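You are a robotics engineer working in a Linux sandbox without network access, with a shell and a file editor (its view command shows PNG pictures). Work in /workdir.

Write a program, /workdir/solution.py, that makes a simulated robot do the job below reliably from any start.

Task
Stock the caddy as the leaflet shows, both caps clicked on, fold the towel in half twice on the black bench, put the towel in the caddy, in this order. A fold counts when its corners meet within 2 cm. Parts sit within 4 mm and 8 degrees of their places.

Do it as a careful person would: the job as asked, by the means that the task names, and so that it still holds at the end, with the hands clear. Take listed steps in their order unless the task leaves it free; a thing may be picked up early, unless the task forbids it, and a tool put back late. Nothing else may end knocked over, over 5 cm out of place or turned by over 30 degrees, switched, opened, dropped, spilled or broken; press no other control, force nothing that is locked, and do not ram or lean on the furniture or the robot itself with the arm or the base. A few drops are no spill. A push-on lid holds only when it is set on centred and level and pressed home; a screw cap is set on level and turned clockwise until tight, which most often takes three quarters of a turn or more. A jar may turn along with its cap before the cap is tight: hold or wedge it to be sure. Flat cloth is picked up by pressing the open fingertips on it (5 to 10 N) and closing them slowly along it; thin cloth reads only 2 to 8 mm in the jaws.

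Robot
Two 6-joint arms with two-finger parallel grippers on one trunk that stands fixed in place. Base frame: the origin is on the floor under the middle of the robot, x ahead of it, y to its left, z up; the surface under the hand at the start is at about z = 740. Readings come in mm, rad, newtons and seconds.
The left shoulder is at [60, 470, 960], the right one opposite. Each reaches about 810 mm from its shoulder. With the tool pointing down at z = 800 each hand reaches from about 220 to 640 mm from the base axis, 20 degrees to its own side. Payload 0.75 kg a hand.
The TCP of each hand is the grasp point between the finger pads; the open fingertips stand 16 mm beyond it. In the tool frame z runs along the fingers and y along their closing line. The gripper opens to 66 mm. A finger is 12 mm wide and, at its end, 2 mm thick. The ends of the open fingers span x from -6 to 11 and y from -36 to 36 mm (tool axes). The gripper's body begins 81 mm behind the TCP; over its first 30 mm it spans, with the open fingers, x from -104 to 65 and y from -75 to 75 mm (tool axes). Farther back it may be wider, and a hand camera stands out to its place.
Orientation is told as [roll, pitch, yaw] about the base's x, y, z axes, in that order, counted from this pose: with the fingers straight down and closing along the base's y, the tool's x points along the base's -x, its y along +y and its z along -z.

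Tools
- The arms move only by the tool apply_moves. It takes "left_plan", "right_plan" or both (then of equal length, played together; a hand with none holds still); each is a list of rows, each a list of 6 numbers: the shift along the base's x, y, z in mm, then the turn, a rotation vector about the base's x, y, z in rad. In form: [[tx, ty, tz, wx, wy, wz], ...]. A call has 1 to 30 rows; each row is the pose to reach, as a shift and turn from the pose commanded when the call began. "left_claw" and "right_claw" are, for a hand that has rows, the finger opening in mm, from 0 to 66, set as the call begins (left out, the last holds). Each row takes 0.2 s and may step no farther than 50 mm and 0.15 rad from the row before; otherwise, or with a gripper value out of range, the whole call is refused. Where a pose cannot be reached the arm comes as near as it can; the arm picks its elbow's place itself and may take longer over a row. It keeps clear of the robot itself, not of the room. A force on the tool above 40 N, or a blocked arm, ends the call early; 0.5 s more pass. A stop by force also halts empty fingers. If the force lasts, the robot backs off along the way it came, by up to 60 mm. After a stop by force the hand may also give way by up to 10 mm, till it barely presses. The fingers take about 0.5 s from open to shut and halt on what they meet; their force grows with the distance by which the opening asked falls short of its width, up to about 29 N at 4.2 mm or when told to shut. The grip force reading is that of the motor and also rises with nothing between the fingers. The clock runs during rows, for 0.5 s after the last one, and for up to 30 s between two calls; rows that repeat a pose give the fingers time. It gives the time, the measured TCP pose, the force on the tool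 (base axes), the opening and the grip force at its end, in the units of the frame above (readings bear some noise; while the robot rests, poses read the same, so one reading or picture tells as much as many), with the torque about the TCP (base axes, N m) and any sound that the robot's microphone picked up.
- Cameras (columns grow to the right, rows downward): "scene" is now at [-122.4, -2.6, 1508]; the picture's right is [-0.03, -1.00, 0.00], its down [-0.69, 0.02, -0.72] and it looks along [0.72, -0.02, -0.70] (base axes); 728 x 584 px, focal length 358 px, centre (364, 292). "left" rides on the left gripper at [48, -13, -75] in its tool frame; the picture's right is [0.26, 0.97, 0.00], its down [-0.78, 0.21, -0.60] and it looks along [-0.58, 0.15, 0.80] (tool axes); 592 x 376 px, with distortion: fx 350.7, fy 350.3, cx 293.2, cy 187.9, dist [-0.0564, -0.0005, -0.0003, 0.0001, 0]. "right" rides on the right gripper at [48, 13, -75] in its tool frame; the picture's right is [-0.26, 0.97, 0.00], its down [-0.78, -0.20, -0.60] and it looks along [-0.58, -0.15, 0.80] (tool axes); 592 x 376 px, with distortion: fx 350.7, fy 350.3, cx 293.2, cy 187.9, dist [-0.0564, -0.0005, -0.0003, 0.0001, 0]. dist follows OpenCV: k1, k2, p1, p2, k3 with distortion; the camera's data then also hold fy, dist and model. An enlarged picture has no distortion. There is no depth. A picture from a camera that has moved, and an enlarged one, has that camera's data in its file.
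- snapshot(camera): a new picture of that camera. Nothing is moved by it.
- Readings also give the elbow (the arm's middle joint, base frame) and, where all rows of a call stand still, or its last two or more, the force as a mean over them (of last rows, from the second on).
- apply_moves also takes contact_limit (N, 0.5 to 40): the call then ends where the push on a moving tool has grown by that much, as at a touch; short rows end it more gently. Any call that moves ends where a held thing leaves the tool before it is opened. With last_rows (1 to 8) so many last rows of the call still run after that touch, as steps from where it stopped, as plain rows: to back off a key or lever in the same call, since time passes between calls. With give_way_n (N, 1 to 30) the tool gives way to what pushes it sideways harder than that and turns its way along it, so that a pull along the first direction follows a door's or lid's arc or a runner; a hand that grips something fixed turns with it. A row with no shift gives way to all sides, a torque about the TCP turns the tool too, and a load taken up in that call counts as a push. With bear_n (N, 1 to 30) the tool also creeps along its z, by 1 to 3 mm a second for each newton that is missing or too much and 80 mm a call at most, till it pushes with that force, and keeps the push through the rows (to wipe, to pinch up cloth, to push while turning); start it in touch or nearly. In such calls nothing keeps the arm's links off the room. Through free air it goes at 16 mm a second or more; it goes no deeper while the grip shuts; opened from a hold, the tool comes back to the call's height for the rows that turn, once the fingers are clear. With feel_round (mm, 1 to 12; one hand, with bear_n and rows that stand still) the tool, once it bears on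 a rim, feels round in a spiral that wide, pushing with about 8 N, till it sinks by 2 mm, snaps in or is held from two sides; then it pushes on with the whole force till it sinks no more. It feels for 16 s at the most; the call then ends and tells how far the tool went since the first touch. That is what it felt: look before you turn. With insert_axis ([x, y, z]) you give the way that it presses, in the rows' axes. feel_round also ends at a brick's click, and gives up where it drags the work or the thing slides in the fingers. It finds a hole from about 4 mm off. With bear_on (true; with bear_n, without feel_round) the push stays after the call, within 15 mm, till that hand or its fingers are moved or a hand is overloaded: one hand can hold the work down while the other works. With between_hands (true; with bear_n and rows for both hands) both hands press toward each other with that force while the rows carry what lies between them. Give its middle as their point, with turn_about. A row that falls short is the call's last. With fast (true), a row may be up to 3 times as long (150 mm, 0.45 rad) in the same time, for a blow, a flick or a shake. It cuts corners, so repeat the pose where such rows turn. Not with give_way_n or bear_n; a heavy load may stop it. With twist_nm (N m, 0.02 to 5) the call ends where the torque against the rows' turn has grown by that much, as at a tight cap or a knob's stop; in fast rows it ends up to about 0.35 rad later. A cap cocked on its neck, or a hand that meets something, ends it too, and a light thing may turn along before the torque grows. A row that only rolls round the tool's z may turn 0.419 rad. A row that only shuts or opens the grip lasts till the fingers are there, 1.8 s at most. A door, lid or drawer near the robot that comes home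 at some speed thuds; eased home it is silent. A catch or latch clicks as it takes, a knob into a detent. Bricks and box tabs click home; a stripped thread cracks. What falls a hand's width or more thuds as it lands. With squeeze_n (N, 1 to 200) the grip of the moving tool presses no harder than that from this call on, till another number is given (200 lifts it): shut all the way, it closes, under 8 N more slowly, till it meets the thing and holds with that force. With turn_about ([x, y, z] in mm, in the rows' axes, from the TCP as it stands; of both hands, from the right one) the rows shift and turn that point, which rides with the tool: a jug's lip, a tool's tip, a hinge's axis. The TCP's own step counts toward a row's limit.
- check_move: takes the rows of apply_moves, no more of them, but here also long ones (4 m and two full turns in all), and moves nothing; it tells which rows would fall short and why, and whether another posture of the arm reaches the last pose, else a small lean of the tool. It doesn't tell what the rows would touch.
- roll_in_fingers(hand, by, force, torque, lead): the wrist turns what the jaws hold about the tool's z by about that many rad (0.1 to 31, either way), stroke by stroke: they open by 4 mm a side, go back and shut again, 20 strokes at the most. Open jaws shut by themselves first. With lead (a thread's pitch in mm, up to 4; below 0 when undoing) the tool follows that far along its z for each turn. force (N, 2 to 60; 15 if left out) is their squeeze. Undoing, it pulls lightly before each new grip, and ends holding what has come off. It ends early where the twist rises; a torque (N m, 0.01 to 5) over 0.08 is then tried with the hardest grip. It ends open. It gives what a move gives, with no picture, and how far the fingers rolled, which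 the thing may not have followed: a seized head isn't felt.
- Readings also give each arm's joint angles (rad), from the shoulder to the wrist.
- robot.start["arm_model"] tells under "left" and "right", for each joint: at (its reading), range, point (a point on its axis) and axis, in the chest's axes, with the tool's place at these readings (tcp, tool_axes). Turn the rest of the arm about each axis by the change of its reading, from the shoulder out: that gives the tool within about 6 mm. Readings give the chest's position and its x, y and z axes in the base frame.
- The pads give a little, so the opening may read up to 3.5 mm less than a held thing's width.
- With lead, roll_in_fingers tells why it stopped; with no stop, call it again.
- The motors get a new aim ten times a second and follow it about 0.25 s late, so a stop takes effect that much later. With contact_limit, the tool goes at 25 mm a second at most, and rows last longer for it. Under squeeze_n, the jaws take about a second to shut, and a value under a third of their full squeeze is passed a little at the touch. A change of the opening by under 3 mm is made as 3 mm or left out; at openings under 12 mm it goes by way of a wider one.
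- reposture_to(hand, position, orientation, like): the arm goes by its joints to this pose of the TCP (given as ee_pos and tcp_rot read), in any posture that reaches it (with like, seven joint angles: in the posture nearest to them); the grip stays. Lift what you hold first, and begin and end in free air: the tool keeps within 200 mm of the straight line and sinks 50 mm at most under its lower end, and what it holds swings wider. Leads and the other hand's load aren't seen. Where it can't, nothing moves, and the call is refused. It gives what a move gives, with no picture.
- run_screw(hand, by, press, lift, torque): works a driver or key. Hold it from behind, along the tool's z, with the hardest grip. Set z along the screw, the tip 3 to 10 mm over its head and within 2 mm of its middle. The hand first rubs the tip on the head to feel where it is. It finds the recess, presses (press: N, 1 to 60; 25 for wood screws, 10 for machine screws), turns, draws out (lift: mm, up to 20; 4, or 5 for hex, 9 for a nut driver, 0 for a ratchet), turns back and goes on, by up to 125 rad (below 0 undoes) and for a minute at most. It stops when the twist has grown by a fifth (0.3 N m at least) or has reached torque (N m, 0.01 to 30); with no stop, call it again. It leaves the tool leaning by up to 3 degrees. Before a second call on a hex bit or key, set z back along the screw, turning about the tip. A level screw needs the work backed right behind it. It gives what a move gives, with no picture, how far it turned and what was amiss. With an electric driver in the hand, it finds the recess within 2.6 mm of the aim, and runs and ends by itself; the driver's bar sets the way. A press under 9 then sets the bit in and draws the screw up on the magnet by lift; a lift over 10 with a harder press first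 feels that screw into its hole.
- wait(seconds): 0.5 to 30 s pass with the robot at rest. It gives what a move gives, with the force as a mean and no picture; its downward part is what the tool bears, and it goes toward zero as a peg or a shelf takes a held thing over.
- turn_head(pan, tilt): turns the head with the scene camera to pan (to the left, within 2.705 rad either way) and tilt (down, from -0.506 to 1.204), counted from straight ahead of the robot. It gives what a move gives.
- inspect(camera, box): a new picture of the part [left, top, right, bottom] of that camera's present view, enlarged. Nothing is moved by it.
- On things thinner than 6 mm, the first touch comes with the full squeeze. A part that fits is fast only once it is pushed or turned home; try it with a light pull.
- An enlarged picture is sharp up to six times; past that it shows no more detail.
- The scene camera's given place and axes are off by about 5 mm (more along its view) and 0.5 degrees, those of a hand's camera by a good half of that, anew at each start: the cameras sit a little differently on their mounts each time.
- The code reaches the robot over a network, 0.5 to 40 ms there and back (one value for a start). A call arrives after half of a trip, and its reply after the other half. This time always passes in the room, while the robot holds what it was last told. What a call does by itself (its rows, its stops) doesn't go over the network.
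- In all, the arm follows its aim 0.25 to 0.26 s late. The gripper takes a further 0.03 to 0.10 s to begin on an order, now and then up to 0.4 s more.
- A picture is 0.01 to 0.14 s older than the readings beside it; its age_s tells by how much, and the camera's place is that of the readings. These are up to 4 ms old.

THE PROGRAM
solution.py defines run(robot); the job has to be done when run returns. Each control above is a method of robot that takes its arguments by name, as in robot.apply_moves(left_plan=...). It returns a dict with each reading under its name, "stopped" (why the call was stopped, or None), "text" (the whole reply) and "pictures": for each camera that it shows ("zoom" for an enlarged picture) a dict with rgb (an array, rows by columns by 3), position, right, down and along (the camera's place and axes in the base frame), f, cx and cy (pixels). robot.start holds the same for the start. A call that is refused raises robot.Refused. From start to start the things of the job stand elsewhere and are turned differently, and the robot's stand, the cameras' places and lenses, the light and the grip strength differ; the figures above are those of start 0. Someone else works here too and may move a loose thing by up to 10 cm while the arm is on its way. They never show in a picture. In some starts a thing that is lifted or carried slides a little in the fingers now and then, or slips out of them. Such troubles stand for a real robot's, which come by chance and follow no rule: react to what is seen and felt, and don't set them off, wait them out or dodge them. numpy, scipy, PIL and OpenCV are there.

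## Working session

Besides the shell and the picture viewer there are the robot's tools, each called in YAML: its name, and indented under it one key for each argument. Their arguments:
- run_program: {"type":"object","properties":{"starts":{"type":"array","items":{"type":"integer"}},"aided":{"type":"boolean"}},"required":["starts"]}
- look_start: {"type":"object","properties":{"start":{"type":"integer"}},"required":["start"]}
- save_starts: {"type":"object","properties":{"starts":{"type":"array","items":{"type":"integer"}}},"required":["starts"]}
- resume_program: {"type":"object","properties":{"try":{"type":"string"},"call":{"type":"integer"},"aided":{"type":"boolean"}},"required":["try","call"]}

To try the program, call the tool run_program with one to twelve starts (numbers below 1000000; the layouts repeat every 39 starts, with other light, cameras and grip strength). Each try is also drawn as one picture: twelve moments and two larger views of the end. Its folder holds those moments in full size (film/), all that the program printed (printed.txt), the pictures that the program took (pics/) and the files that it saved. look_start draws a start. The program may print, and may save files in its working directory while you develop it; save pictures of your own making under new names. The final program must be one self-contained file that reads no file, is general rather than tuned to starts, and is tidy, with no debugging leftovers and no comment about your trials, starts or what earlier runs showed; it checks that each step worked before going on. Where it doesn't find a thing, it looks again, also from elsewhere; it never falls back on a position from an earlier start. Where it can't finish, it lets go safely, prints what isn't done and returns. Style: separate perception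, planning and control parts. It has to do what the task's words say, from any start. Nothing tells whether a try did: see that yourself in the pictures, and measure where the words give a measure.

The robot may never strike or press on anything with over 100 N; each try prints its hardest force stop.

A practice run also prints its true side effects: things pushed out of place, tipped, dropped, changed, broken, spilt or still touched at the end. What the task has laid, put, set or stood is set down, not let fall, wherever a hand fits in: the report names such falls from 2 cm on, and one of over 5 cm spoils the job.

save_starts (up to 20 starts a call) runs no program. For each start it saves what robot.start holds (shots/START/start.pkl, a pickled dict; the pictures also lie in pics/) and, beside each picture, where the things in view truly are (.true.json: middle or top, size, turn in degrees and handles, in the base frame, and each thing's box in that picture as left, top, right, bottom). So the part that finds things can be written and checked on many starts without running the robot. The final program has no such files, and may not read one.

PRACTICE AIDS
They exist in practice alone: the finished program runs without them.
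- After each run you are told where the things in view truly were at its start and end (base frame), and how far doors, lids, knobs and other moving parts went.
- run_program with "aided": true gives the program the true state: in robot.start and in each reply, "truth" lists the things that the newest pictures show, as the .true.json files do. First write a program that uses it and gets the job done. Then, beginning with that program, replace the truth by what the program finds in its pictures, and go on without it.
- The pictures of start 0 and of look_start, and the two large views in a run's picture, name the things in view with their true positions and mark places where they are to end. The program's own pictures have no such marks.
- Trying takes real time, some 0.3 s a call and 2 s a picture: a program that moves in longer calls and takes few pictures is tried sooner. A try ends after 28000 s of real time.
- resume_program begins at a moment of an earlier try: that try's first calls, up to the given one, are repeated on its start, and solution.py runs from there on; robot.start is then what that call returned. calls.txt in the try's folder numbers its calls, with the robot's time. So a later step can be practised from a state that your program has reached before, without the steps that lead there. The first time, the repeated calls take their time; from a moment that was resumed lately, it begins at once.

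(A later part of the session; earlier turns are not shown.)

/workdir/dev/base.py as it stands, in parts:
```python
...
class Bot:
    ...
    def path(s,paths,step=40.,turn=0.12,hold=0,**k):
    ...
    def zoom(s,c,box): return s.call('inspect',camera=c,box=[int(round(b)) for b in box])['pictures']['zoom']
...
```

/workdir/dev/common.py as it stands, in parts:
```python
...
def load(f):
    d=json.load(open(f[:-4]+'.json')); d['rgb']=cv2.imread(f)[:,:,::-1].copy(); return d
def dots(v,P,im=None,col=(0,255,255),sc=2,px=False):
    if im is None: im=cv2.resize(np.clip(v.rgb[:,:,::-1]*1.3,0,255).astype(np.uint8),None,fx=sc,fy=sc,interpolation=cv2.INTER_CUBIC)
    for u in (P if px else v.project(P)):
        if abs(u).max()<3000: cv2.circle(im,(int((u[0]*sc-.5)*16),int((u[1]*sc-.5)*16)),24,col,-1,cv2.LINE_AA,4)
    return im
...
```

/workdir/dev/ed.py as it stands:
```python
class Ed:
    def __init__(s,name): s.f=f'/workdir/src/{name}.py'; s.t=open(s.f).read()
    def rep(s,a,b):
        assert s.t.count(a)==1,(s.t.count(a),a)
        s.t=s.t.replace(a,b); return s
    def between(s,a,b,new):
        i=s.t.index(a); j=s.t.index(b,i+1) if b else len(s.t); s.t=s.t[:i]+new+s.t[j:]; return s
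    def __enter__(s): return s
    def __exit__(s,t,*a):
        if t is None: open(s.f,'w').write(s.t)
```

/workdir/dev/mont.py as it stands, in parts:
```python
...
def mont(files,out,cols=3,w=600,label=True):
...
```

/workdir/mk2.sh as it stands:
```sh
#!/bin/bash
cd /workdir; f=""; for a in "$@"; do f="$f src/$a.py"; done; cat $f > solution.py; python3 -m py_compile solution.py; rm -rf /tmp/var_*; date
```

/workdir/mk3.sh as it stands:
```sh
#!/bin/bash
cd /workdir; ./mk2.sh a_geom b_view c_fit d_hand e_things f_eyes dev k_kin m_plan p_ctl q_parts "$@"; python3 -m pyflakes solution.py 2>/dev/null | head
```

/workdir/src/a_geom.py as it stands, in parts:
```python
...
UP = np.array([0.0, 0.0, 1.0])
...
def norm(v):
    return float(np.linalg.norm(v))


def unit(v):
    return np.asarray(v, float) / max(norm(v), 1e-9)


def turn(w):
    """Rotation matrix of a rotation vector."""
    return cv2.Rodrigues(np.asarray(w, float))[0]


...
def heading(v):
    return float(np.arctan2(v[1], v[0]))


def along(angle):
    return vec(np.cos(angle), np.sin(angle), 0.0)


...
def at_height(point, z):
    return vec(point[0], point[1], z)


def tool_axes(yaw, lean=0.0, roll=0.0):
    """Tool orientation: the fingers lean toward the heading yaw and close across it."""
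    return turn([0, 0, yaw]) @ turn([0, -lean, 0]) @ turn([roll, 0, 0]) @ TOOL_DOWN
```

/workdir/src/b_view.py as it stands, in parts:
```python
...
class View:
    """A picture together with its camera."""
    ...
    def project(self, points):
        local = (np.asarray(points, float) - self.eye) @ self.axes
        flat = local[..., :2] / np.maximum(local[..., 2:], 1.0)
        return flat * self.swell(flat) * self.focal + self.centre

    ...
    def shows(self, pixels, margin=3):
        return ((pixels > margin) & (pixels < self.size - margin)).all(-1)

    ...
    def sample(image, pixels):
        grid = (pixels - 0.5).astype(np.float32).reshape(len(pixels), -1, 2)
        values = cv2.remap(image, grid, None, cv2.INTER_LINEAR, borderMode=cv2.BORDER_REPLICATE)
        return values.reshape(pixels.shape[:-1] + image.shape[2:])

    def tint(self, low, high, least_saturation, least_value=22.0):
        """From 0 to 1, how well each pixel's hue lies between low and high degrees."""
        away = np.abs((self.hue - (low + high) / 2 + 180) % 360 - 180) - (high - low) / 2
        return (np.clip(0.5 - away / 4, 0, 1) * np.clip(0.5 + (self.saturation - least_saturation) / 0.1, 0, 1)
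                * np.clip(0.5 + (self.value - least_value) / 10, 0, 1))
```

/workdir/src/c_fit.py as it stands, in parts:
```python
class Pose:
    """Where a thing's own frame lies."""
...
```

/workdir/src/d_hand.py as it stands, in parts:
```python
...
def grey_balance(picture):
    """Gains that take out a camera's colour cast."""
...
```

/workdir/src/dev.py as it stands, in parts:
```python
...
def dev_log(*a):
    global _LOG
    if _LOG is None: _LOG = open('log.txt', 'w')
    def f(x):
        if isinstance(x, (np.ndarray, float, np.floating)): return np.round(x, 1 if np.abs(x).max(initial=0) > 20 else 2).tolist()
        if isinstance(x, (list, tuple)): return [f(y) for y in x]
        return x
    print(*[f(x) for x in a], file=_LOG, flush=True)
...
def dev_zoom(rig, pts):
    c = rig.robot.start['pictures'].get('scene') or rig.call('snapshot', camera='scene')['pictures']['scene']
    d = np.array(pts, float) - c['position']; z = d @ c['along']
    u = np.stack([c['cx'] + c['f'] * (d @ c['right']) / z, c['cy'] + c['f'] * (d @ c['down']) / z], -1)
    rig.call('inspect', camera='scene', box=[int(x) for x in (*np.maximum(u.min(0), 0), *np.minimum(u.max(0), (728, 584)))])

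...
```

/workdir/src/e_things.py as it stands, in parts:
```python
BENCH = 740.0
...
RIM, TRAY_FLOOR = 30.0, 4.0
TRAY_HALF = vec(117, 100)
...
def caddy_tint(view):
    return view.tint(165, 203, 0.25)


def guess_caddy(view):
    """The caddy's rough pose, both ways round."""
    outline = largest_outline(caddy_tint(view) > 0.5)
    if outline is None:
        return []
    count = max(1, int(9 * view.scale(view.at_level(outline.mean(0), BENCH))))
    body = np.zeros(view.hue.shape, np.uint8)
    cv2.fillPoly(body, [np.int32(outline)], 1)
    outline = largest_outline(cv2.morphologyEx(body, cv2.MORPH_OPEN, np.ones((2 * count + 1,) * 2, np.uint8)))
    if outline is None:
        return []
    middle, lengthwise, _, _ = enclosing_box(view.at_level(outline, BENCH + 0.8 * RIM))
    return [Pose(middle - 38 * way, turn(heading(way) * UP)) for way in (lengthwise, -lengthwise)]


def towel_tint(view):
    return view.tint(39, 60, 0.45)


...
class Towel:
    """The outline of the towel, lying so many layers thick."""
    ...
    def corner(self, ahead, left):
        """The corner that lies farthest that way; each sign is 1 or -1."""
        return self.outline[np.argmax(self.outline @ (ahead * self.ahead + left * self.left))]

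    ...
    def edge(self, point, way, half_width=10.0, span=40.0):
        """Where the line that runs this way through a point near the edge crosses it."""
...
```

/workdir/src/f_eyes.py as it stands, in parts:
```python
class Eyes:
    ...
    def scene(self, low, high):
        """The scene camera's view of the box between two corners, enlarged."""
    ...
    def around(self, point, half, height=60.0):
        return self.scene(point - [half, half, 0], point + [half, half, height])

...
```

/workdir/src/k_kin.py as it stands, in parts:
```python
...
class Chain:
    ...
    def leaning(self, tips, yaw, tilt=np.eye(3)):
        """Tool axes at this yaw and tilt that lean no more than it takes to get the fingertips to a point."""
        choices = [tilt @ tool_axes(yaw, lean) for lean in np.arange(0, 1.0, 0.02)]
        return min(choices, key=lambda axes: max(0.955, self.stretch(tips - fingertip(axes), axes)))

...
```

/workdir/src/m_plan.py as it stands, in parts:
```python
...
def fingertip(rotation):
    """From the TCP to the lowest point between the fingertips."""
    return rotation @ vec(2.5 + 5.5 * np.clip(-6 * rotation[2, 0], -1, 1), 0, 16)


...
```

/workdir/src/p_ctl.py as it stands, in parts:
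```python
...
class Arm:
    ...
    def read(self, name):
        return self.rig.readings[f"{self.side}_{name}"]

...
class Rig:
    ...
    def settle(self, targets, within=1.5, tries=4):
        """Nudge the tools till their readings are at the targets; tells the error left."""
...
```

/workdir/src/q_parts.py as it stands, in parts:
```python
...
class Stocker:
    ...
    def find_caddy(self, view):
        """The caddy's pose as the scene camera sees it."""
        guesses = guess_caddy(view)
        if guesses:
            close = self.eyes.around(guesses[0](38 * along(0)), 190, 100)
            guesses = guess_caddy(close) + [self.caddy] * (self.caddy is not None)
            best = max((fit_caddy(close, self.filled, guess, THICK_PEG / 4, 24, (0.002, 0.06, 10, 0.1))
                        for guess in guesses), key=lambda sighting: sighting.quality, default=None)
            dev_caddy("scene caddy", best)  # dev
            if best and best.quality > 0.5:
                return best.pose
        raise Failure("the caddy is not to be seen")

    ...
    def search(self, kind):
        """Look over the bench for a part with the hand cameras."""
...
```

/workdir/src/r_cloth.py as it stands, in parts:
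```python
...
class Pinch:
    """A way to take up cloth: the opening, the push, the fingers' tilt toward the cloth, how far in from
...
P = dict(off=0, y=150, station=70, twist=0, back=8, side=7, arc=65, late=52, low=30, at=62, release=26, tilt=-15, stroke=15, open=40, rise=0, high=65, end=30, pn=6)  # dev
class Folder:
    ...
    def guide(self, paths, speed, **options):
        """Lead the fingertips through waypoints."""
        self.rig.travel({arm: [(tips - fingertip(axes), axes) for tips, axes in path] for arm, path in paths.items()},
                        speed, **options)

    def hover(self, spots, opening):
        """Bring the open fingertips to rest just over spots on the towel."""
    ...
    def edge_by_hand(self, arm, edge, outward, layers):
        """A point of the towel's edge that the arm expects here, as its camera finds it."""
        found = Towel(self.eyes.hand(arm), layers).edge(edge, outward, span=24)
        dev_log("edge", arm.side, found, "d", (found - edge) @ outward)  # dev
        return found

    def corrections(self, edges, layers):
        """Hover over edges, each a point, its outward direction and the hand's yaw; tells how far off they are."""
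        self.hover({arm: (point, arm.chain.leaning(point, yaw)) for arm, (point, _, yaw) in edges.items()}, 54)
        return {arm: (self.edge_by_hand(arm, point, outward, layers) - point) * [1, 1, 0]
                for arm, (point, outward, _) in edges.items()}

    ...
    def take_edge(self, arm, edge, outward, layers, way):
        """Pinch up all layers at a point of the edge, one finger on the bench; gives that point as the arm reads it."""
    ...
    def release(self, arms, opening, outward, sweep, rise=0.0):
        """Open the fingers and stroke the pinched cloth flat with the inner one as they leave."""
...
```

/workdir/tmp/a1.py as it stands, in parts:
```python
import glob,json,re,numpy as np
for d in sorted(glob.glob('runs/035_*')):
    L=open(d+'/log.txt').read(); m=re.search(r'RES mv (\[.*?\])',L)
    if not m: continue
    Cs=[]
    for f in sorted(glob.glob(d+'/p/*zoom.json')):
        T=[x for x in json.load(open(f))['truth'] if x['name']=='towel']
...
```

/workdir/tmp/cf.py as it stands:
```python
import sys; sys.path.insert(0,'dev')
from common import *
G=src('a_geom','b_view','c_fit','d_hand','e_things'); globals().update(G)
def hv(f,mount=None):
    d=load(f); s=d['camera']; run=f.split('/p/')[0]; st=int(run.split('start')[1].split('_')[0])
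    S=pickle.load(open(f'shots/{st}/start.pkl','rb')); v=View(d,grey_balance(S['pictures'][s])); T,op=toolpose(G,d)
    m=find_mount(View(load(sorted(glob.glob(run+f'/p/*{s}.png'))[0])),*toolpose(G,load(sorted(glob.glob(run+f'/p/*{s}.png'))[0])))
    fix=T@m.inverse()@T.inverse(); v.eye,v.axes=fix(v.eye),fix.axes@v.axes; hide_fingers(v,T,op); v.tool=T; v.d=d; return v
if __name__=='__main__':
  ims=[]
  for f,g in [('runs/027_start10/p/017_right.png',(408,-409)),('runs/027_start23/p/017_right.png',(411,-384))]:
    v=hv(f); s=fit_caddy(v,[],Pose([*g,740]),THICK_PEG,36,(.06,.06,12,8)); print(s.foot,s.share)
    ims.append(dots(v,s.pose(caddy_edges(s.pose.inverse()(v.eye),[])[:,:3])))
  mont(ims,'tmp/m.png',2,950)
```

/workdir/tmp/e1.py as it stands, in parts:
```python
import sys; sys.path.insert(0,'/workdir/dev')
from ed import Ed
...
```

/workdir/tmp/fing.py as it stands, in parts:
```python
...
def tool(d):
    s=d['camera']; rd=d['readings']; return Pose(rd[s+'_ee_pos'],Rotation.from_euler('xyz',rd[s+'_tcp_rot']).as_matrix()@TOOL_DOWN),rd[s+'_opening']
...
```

View /workdir/tmp/m.png

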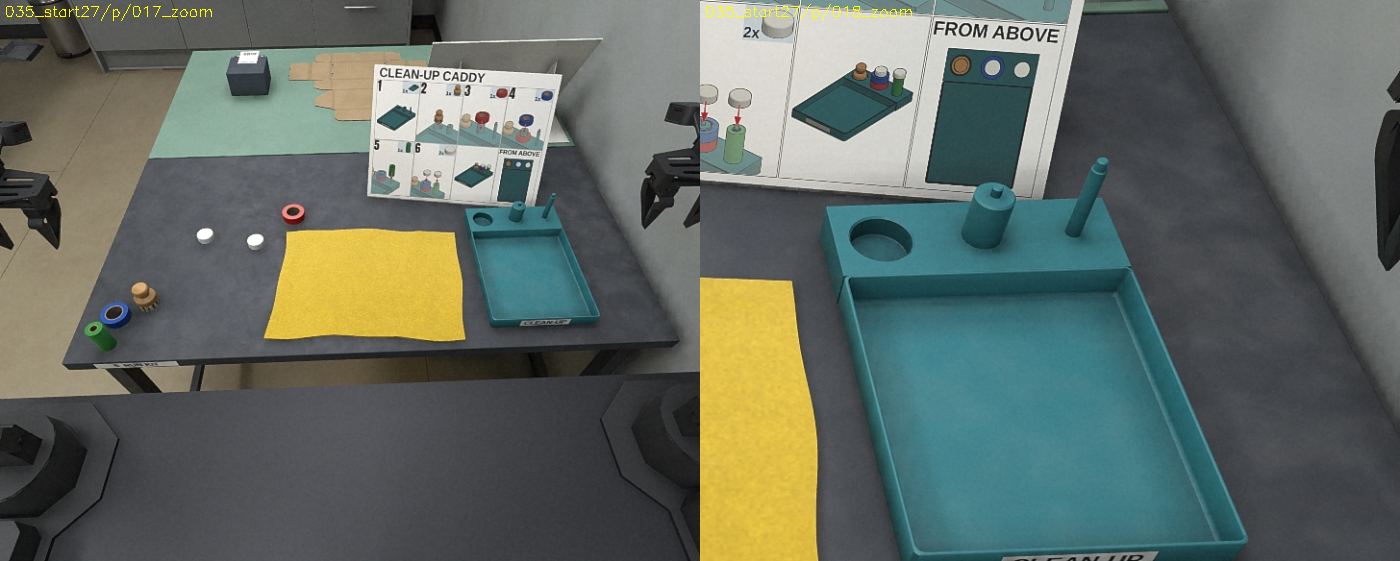

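```bash
cd /workdir && cat > tmp/a2.py <<'EOF'
import sys; sys.path.insert(0,'/workdir/tmp')
from cf import *
ims=[]
for s in (62,9,179,335):
    d=f'runs/035_start{s}'; fs=sorted(glob.glob(d+'/p/*left.png'))
    for f in fs[2:6]:
        v=hv(f); t=Towel(v,2); T=[x for x in v.d['truth'] if x['name']=='towel']
        im=dots(v,t.outline[::12]*[1,1,0]+[0,0,746],col=(255,0,0))
        if T: dots(v,np.array(T[0]['own_corners']),im,col=(0,0,255))
        ims.append(im)
        print(s,f[-12:-9],v.tool.origin,np.degrees(v.tool.tilt).round(), np.array(T[0]['own_corners'])[:,:2].round().tolist() if T else '')
mont(ims,'tmp/m.png',4,450)
EOF
python3 tmp/a2.py | cut -c1-150
```

```text
Traceback (most recent call last):
  File "/workdir/tmp/a2.py", line 7, in <module>
    v=hv(f); t=Towel(v,2); T=[x for x in v.d['truth'] if x['name']=='towel']
  File "/workdir/tmp/cf.py", line 6, in hv
    S=pickle.load(open(f'shots/{st}/start.pkl','rb')); v=View(d,grey_balance(S['pictures'][s])); T,op=toolpose(G,d)
                  ~~~~^^^^^^^^^^^^^^^^^^^^^^^^^^^^^^
FileNotFoundError: [Errno 2] No such file or directory: 'shots/62/start.pkl'
```

View /workdir/tmp/m.png

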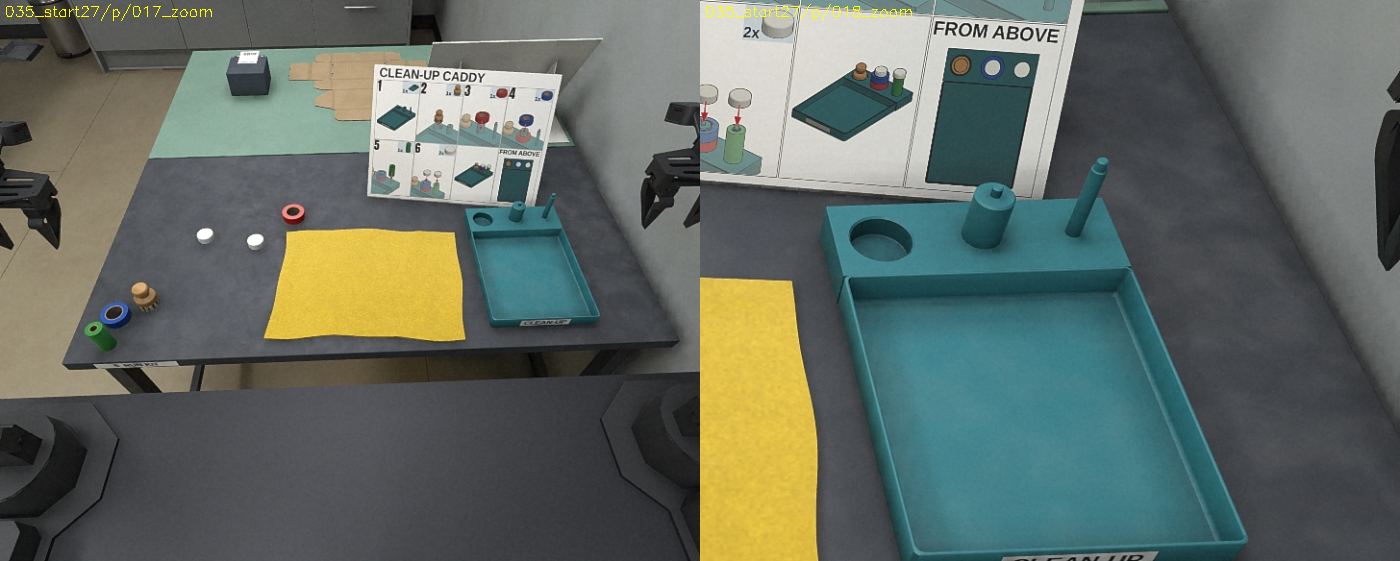

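```bash
cd /workdir && sed -i "s|S=pickle.load(open(f'shots/{st}/start.pkl','rb')); v=View(d,grey_balance(S\['pictures'\]\[s\]));|v=View(d,grey_balance(pickle.load(open(f'shots/{st}/start.pkl','rb'))['pictures'][s]) if st<40 else np.ones(3));|" tmp/cf.py && python3 tmp/a2.py | cut -c1-150
```

```text
62 053 [373.1  -8.6 777.4] 180.0 [[485.0, 352.0], [494.0, -49.0], [499.0, -59.0], [492.0, 339.0]]
62 055 [439.7 -34.3 784.6] 148.0 [[485.0, 352.0], [494.0, -49.0], [499.0, -59.0], [492.0, 339.0]]
62 057 [362.5 285.9 781.1] 180.0 [[485.0, 352.0], [494.0, -49.0], [499.0, -59.0], [492.0, 339.0]]
62 059 [428.9 322.9 778. ] 174.0 [[485.0, 352.0], [494.0, -49.0], [499.0, -59.0], [492.0, 339.0]]
9 045 [368.3   0.3 779.6] 180.0 [[497.0, 364.0], [491.0, -37.0], [501.0, -48.0], [504.0, 354.0]]
9 049 [432.8 -24.4 781.2] 158.0 [[497.0, 364.0], [491.0, -37.0], [501.0, -48.0], [504.0, 354.0]]
9 051 [372.3 303.3 780.7] 180.0 [[497.0, 364.0], [491.0, -37.0], [501.0, -48.0], [504.0, 354.0]]
9 054 [438.3 333.2 778.3] 174.0 [[497.0, 364.0], [491.0, -37.0], [501.0, -48.0], [504.0, 354.0]]
179 054 [364.2   6.6 780.7] 180.0 [[477.0, 367.0], [486.0, -33.0], [493.0, -43.0], [484.0, 355.0]]
179 058 [432.7 -17.3 782.2] 161.0 [[477.0, 367.0], [486.0, -33.0], [493.0, -43.0], [484.0, 355.0]]
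179 060 [361.7 299.  780.7] 180.0 [[477.0, 367.0], [486.0, -33.0], [493.0, -43.0], [484.0, 355.0]]
179 062 [422.7 332.7 778.3] 174.0 [[477.0, 367.0], [486.0, -33.0], [493.0, -43.0], [484.0, 355.0]]
335 060 [366.2   7.4 779.7] 180.0 [[478.0, 369.0], [487.0, -32.0], [496.0, -44.0], [486.0, 355.0]]
335 063 [435.5 -18.6 784.3] 161.0 [[478.0, 369.0], [487.0, -32.0], [496.0, -44.0], [486.0, 355.0]]
335 065 [360.1 298.9 781.6] 180.0 [[478.0, 369.0], [487.0, -32.0], [496.0, -44.0], [486.0, 355.0]]
335 067 [424.6 338.4 777.5] 174.0 [[478.0, 369.0], [487.0, -32.0], [496.0, -44.0], [486.0, 355.0]]
```

View /workdir/tmp/m.png

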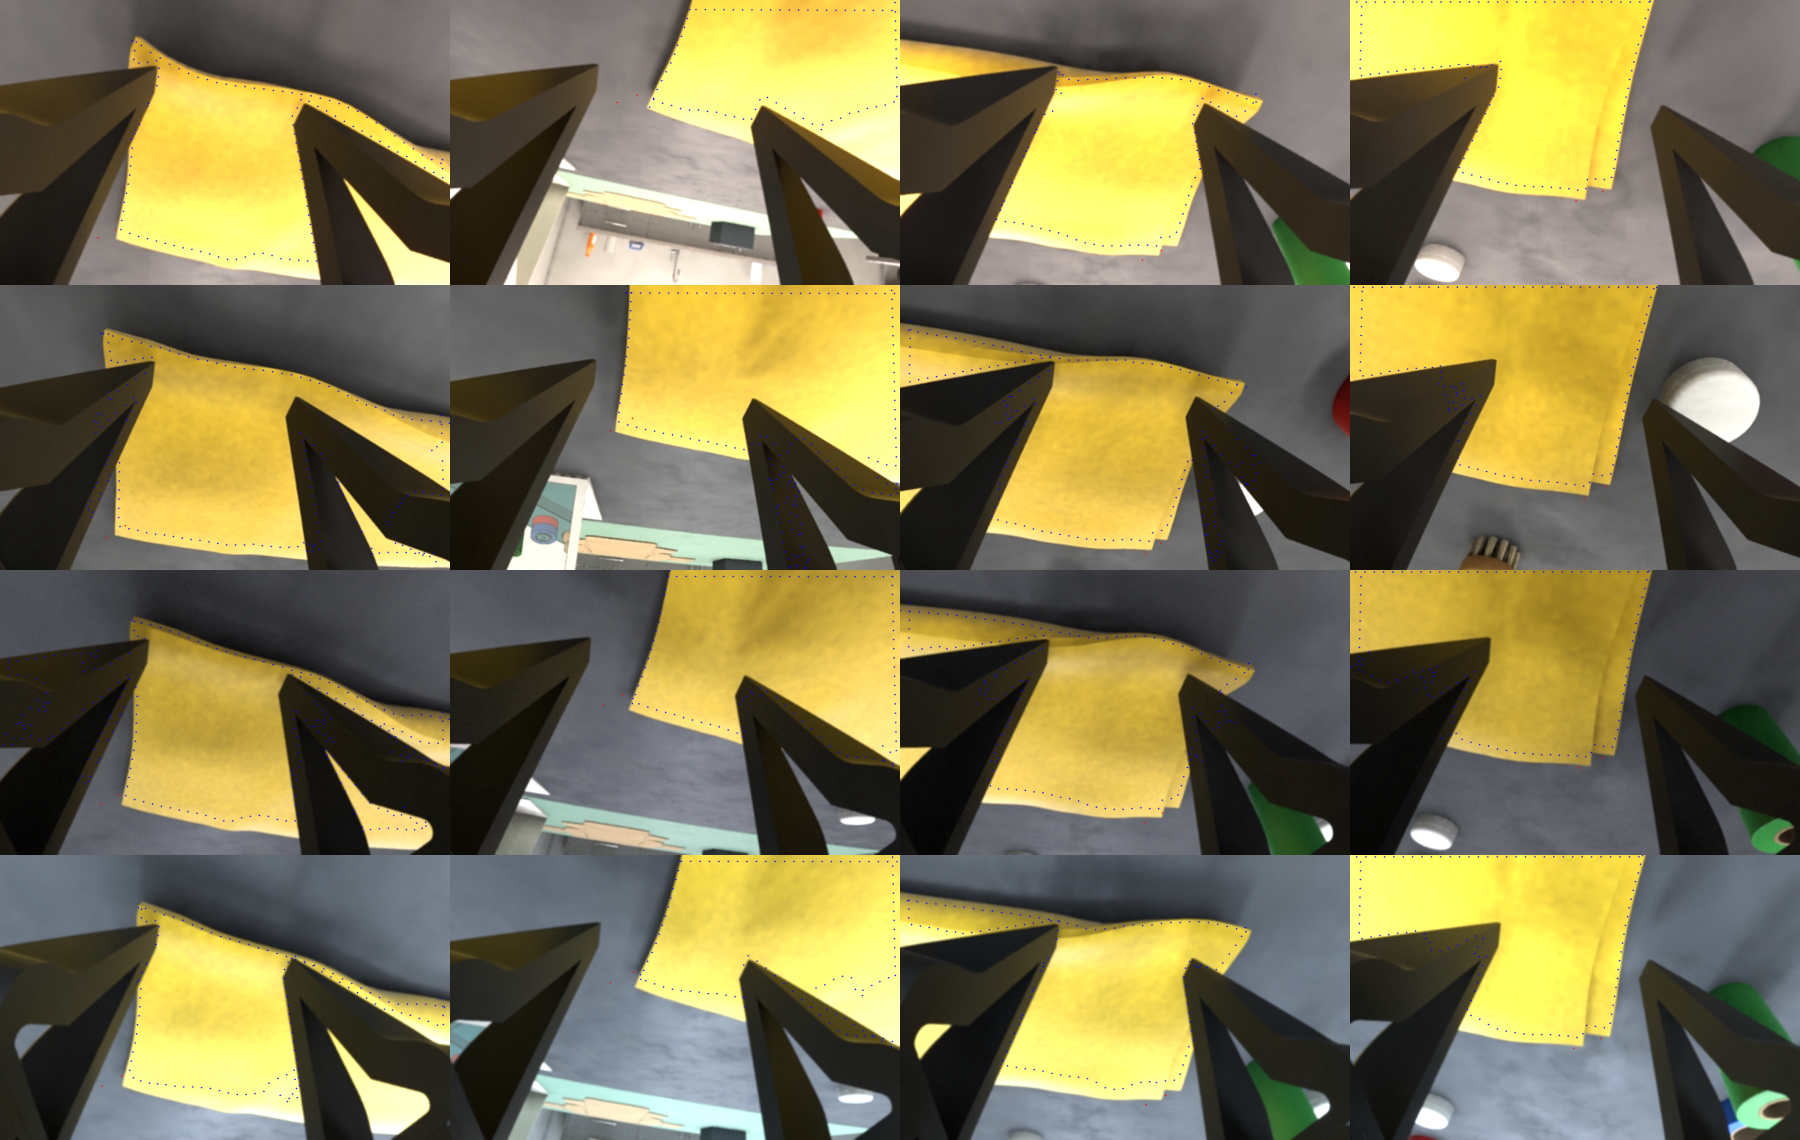

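```bash
cd /workdir && cat > tmp/a3.py <<'EOF'
import sys; sys.path.insert(0,'/workdir/tmp')
from cf import *
for d in sorted(glob.glob('runs/035_*')):
    L=open(d+'/log.txt').read(); m=re.search(r'RES mv (\[.*?\]) sl \S+ \S+ pe (\[.*?\]) le (\[.*?\])',L)
    if not m: continue
    mv,pe,le=[np.array(eval(x)) for x in m.groups()]
    F2=np.array(eval(re.search(r'RES F2 \d+ (.*)',L).group(1)))
    Z=[]
    for f in sorted(glob.glob(d+'/p/*zoom.json')):
        T=[x for x in json.load(open(f))['truth'] if x['name']=='towel']
        if T:
            C=np.array(T[0]['own_corners'])
            if np.linalg.norm(C[1]-C[2])<40 and np.linalg.norm(C[0]-C[1])>200: Z.append((f,C))
    s=Towel(View(load(Z[1][0][:-5]+'.png')),2); tm=(Z[-1][1]-Z[0][1])[2]
    cr=[s.edge(s.corner(-1,k)-45*k*s.left,-s.ahead) for k in (1,-1)]; left=unit(cr[0]-cr[1]); ah=np.cross(left,UP)
    w=[(s.edge(c+140*ah+15*k*left,ah)-c)@ah for c,k in zip(cr,(1,-1))]
    C=Z[1][1]; wt=[(C[3]-cr[0])@ah,(C[2]-cr[1])@ah]
    r=F2[2,0]-F2[1,0]-le[0]+pe[0]-(mv[0]-tm[0])
    print(d[9:],'res',r,'w',np.round(w,1),round(w[0]-w[1],1),'wt',round(wt[0]-wt[1],1),'mv',tm[:2],'dir',np.degrees(heading(ah)).round(1),'y',F2[0,1],F2[2,1],le[1],pe[1],(mv-tm[:2])[1])
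EOF
python3 tmp/a3.py
cat > tmp/e2.py <<'EOF'
import sys; sys.path.insert(0,'/workdir/dev')
from ed import Ed
with Ed('e_things') as e:
    e.between('def guess_caddy','def towel_tint','''def guess_caddy(view):
    """The caddy's rough pose, both ways round: where a box of its size covers most of its colour."""
    cells = np.stack(np.meshgrid(np.arange(100, 950, 6.0), np.arange(-700, 700, 6.0), BENCH + 0.7 * RIM), -1)[:, :, 0]
    pixels = view.project(cells)
    plan = view.sample(caddy_tint(view), pixels) * view.shows(pixels).astype(np.float32)
    x, y = np.meshgrid(*[np.arange(-216, 217, 6.0)] * 2)
    found = []
    for yaw in np.radians(np.arange(-90, 90, 3)):
        outside = np.maximum(np.abs(x * np.cos(yaw) + y * np.sin(yaw)) - 165, np.abs(y * np.cos(yaw) - x * np.sin(yaw)) - 110)
        box = np.float32((outside < 0) - 1.0 * ((outside > 6) & (outside < 24)))
        scores = cv2.filter2D(plan, -1, box / (outside < 0).sum(), borderType=cv2.BORDER_CONSTANT)
        found.append((scores.max(), yaw, scores.argmax()))
    score, yaw, cell = max(found)
    middle = at_height(cells.reshape(-1, 3)[cell], BENCH)
    return [Pose(middle - 38 * along(way), turn(way * UP)) for way in (yaw, yaw + np.pi) if score > 0.2]


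''')
    e.rep('return view.tint(39, 60, 0.45)','return np.maximum(view.tint(39, 60, 0.45), view.tint(44, 66, 0.28, 190))')
with Ed('q_parts') as e:
    e.rep('guesses = guess_caddy(close) + [self.caddy]','guesses += [self.caddy]')
EOF
python3 tmp/e2.py; cat > tmp/a4.py <<'EOF'
import sys; sys.path.insert(0,'/workdir/tmp')
from cf import *
E=[]
for s in range(39):
    S=pickle.load(open(f'shots/{s}/start.pkl','rb')); p=S['pictures']['scene']; v=View(p,grey_balance(p)); t0=time.time()
    g=guess_caddy(v); dt=time.time()-t0
    T=json.load(open(glob.glob(f'shots/{s}/pics/*scene.true.json')[0])); T=T if isinstance(T,list) else T.get('things',T)
    c=[x for x in T if x['name']=='caddy' and 'top' in x]
    print(s,(g[0].origin-c[0]['top'])[:2].round() if c and g else '-',np.degrees(heading(g[0].axes[:,0])).round() if g else None,end=' | ')
print(dt)
for f in ['runs/035_start27/p/017_zoom.png','runs/035_start23/p/109_zoom.png']:
    g=guess_caddy(View(load(f))); print(g[0].origin,np.degrees(heading(g[0].axes[:,0])))
EOF
python3 tmp/a4.py
```

```text
start1 res 12.0 w [138.5 139.8] -1.3 wt -7.4 mv [-1. 22.] dir -0.9 y -2.0 -15.0 -1.0 -1.0 1.0
start101 res 12.0 w [136.  136.3] -0.3 wt -1.2 mv [ 7. 18.] dir 0.6 y 6.0 -9.0 -1.0 1.0 -6.0
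start15 res 10.0 w [140.  140.3] -0.3 wt -0.3 mv [ 3. 25.] dir -1.9 y -2.0 -15.0 0.0 -1.0 -1.0
start179 res 5.0 w [134.6 135.2] -0.6 wt -5.1 mv [ 3. 10.] dir 0.6 y 0.0 -11.0 -2.0 -1.0 -3.0
start218 res 11.0 w [134.2 131.6] 2.5 wt -2.8 mv [ 5. 21.] dir 1.0 y 0.0 -11.0 -3.0 0.0 -4.0
start23 res 8.0 w [139.7 137.1] 2.7 wt -2.6 mv [ 3. 16.] dir 0.6 y 2.0 -13.0 -1.0 1.0 -2.0
start335 res 5.0 w [138.2 137. ] 1.2 wt -1.1 mv [ 1. 15.] dir 1.3 y 4.0 -8.0 -2.0 -0.0 -2.0
start37 res 8.0 w [112.3 116.5] -4.2 wt -4.5 mv [ 3. 26.] dir -2.1 y -9.0 -21.0 -0.0 -1.0 -2.0
start452 res 7.0 w [131.8 140.8] -9.0 wt -6.3 mv [ 4. 22.] dir -3.1 y 14.0 -14.0 -1.0 0.0 0.0
start62 res 22.0 w [136.5 128.9] 7.6 wt 11.8 mv [ 7. 16.] dir 2.6 y 6.0 -7.0 -3.0 -0.0 -5.0
start9 res 10.0 w [137.8 136.6] 1.1 wt -2.6 mv [ 6. 29.] dir -0.8 y 0.0 -15.0 -2.0 -2.0 -1.0
0 [10. -7.] 0.0 | 1 [-4. -1.] 0.0 | 2 [12. -5.] 0.0 | 3 [2. 5.] 0.0 | 4 [10. -7.] 0.0 | 5 [-2. 11.] 0.0 | 6 [-4. -1.] 0.0 | 7 [-14.  11.] 0.0 | 8 [ 6. 13.] 0.0 | 9 [  2. -13.] 0.0 | 10 [ 6. 13.] 0.0 | 11 [16. -7.] 0.0 | 12 [ 4. 11.] 0.0 | 13 [-8. -1.] 0.0 | 14 [ 0. -1.] 0.0 | 15 [16.  5.] 0.0 | 16 [ -6. -13.] 0.0 | 17 [ 4. -1.] 0.0 | 18 [ 8. -7.] 0.0 | 19 [-6. -1.] 0.0 | 20 [-14.  17.] 0.0 | 21 [-6. -7.] 0.0 | 22 [  6. -11.] 0.0 | 23 [  6. -13.] 0.0 | 24 [4. 5.] 0.0 | 25 [-6.  5.] 0.0 | 26 [  6. -11.] 0.0 | 27 [10. -7.] 0.0 | 28 [10. -7.] 0.0 | 29 [ 8. -1.] 0.0 | 30 [0. 5.] 0.0 | 31 [-14.  11.] 0.0 | 32 [-4.  7.] 0.0 | 33 [12.  5.] 0.0 | 34 [-2. -5.] -3.0 | 35 [ -2. -19.] 0.0 | 36 [2. 5.] 0.0 | 37 [-2.  5.] 0.0 | 38 [24.  1.] 0.0 | 0.09604597091674805
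[ 470. -382.  740.] 0.0
[ 416. -382.  740.] 0.0
```

```bash
cd /workdir && cat > tmp/e3.py <<'EOF'
import sys; sys.path.insert(0,'/workdir/dev')
from ed import Ed
with Ed('r_cloth') as e:
    e.between('P = dict(','\n\n\nclass Folder','P = dict(off=0, y=150, inset=67, twist=0, back=0, gain=1.45, side=-3, arc=65, late=52, low=30, at=62, release=26, tilt=-25, cock=None, rel=None, stroke=15, open=40, rise=0, high=65, mid=-30, end=30, pn=6, f1t=0.26, f1z=12, f1s=22)  # dev')
    e.between('        creases = [strip.edge(','        b0 = dev_corners','''        hems = [strip.edge(strip.corner(1, side) - 35 * side * strip.left, strip.ahead) for side in (1, -1)]
        left = unit(hems[0] - hems[1])
        ahead = np.cross(left, UP)
        moving, lying = (strip.edge(hem + 35 * side * left - P["inset"] * ahead, side * left) for hem, side in zip(hems, (1, -1)))

        def sounded(hem, end):
            shift = self.corrections({arm: (arm.offset(hem), ahead, heading(-left))}, 2)[arm]
            dev_log("RES sh", round(shift[0], 1))  # dev
            return end + arm.offset(hem) - hem + shift

        goal = sounded(hems[1], lying)
        tips = at_height(goal + 20 * left, strip.top)
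        landing = arm.chain.leaning(at_height(tips + 45 * left, BENCH + 30), heading(ahead) + np.radians(P["twist"]))
        self.hover({arm: (tips, arm.chain.leaning(tips, heading(ahead)))}, way.opening)
        goal = self.edge_by_hand(arm, goal, -left, 2)
        self.take_edge(arm, sounded(hems[0], moving), left, 2, way)
        rest = Towel(self.eyes.around(lying, 130, 10), 2)
        drawn = rest.edge(lying, -left, 20) - lying
        moved = P["gain"] * drawn + rest.edge(hems[1] + drawn, ahead) - (hems[1] + drawn) + ahead * (self.pe[0] @ ahead)
''')
    e.rep('''        self.guide({arm: [(end, landing)]}, 60)''','''        self.rig.settle({arm: (path[-1][0] - fingertip(landing), landing)}, 1.5, 2)
        self.guide({arm: [(end, landing)]}, 60)''')
    e.rep('"RES mv", moved[:2].round()','"RES mv", drawn[1].round(), moved[0].round()')
    e.rep('BENCH + 12)\n','BENCH + P["f1z"])\n')
    e.rep('-0.44 - 0.26 * share','-0.44 - P["f1t"] * share')
    e.rep('-along(0), 22)','-along(0), P["f1s"])')
    e.between('        laying = turn(np.radians','ZZZ' if 0 else None,'''        dev_zoom(self.rig, [start + [150, 250, -40], start - [150, 100, -50]]); dev_log("PICA", self.rig.calls)  # dev
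        last = TRAY_HALF[1] - P["end"]

        def over(far, height, tilt):
            return (at_height(tray.origin + far * drawn + (P["at"] - 75) * tray.axes[:, 0], BENCH + height),
                    turn(np.radians(tilt) * np.cross(UP, drawn)) @ tool_axes(heading(tray.axes[:, 0])))

        cock = P["tilt"] if P["cock"] is None else P["cock"]
        rel = cock if P["rel"] is None else P["rel"]
        path = [(at_height(start + 40 * outward, BENCH + 45), axes), over(-170, P["high"], P["tilt"]), over(P["mid"], P["high"], P["tilt"]),
                over(last - 12, 42, cock), over(last, TRAY_FLOOR + P["release"], cock), over(last, TRAY_FLOOR + P["release"], rel)]
        self.guide({arm: path[:3]}, 110)
        dev_zoom(self.rig, [tray.origin + [150, 300, 0], tray.origin - [150, 130, -150]]); dev_log("PICH", self.rig.calls)  # dev
        self.guide({arm: path[3:]}, 80)
        dev_zoom(self.rig, [tray.origin + [150, 300, 0], tray.origin - [150, 130, -150]]); dev_log("PICB", self.rig.calls)  # dev
        self.release([arm], P["open"], drawn, P["stroke"], P["rise"])
''')
    e.rep('STACK_PINCH = Pinch(66, 12, 0.26, 54, 22, 9.0)','STACK_PINCH = Pinch(66, 12, 0.26, 48, 28, 7.5)')
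EOF
python3 tmp/e3.py
cat > src/x_v.py <<'EOF'
B={}
S=[{},{'tilt':-40},{'cock':-45},{'cock':-45,'rel':-10},{'high':100,'mid':20},{'high':100,'mid':20,'cock':-45,'rel':-20},{'stroke':0},{'tilt':-40,'stroke':0,'rel':-20},{'high':130,'mid':10},{'tilt':-40,'high':100,'mid':20},{'end':42,'tilt':-35},{'STACK.reach':42,'tilt':-35}]
F=[{},{'f1t':.35},{'f1z':7},{'f1s':35,'f1z':9}]
VARS=[{**F[i%4],**s} for i,s in enumerate(S)]
EOF
./mk3.sh r_cloth x_v x_j x_k; rm -rf /tmp/var_k
```

```text
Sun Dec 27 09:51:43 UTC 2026
```

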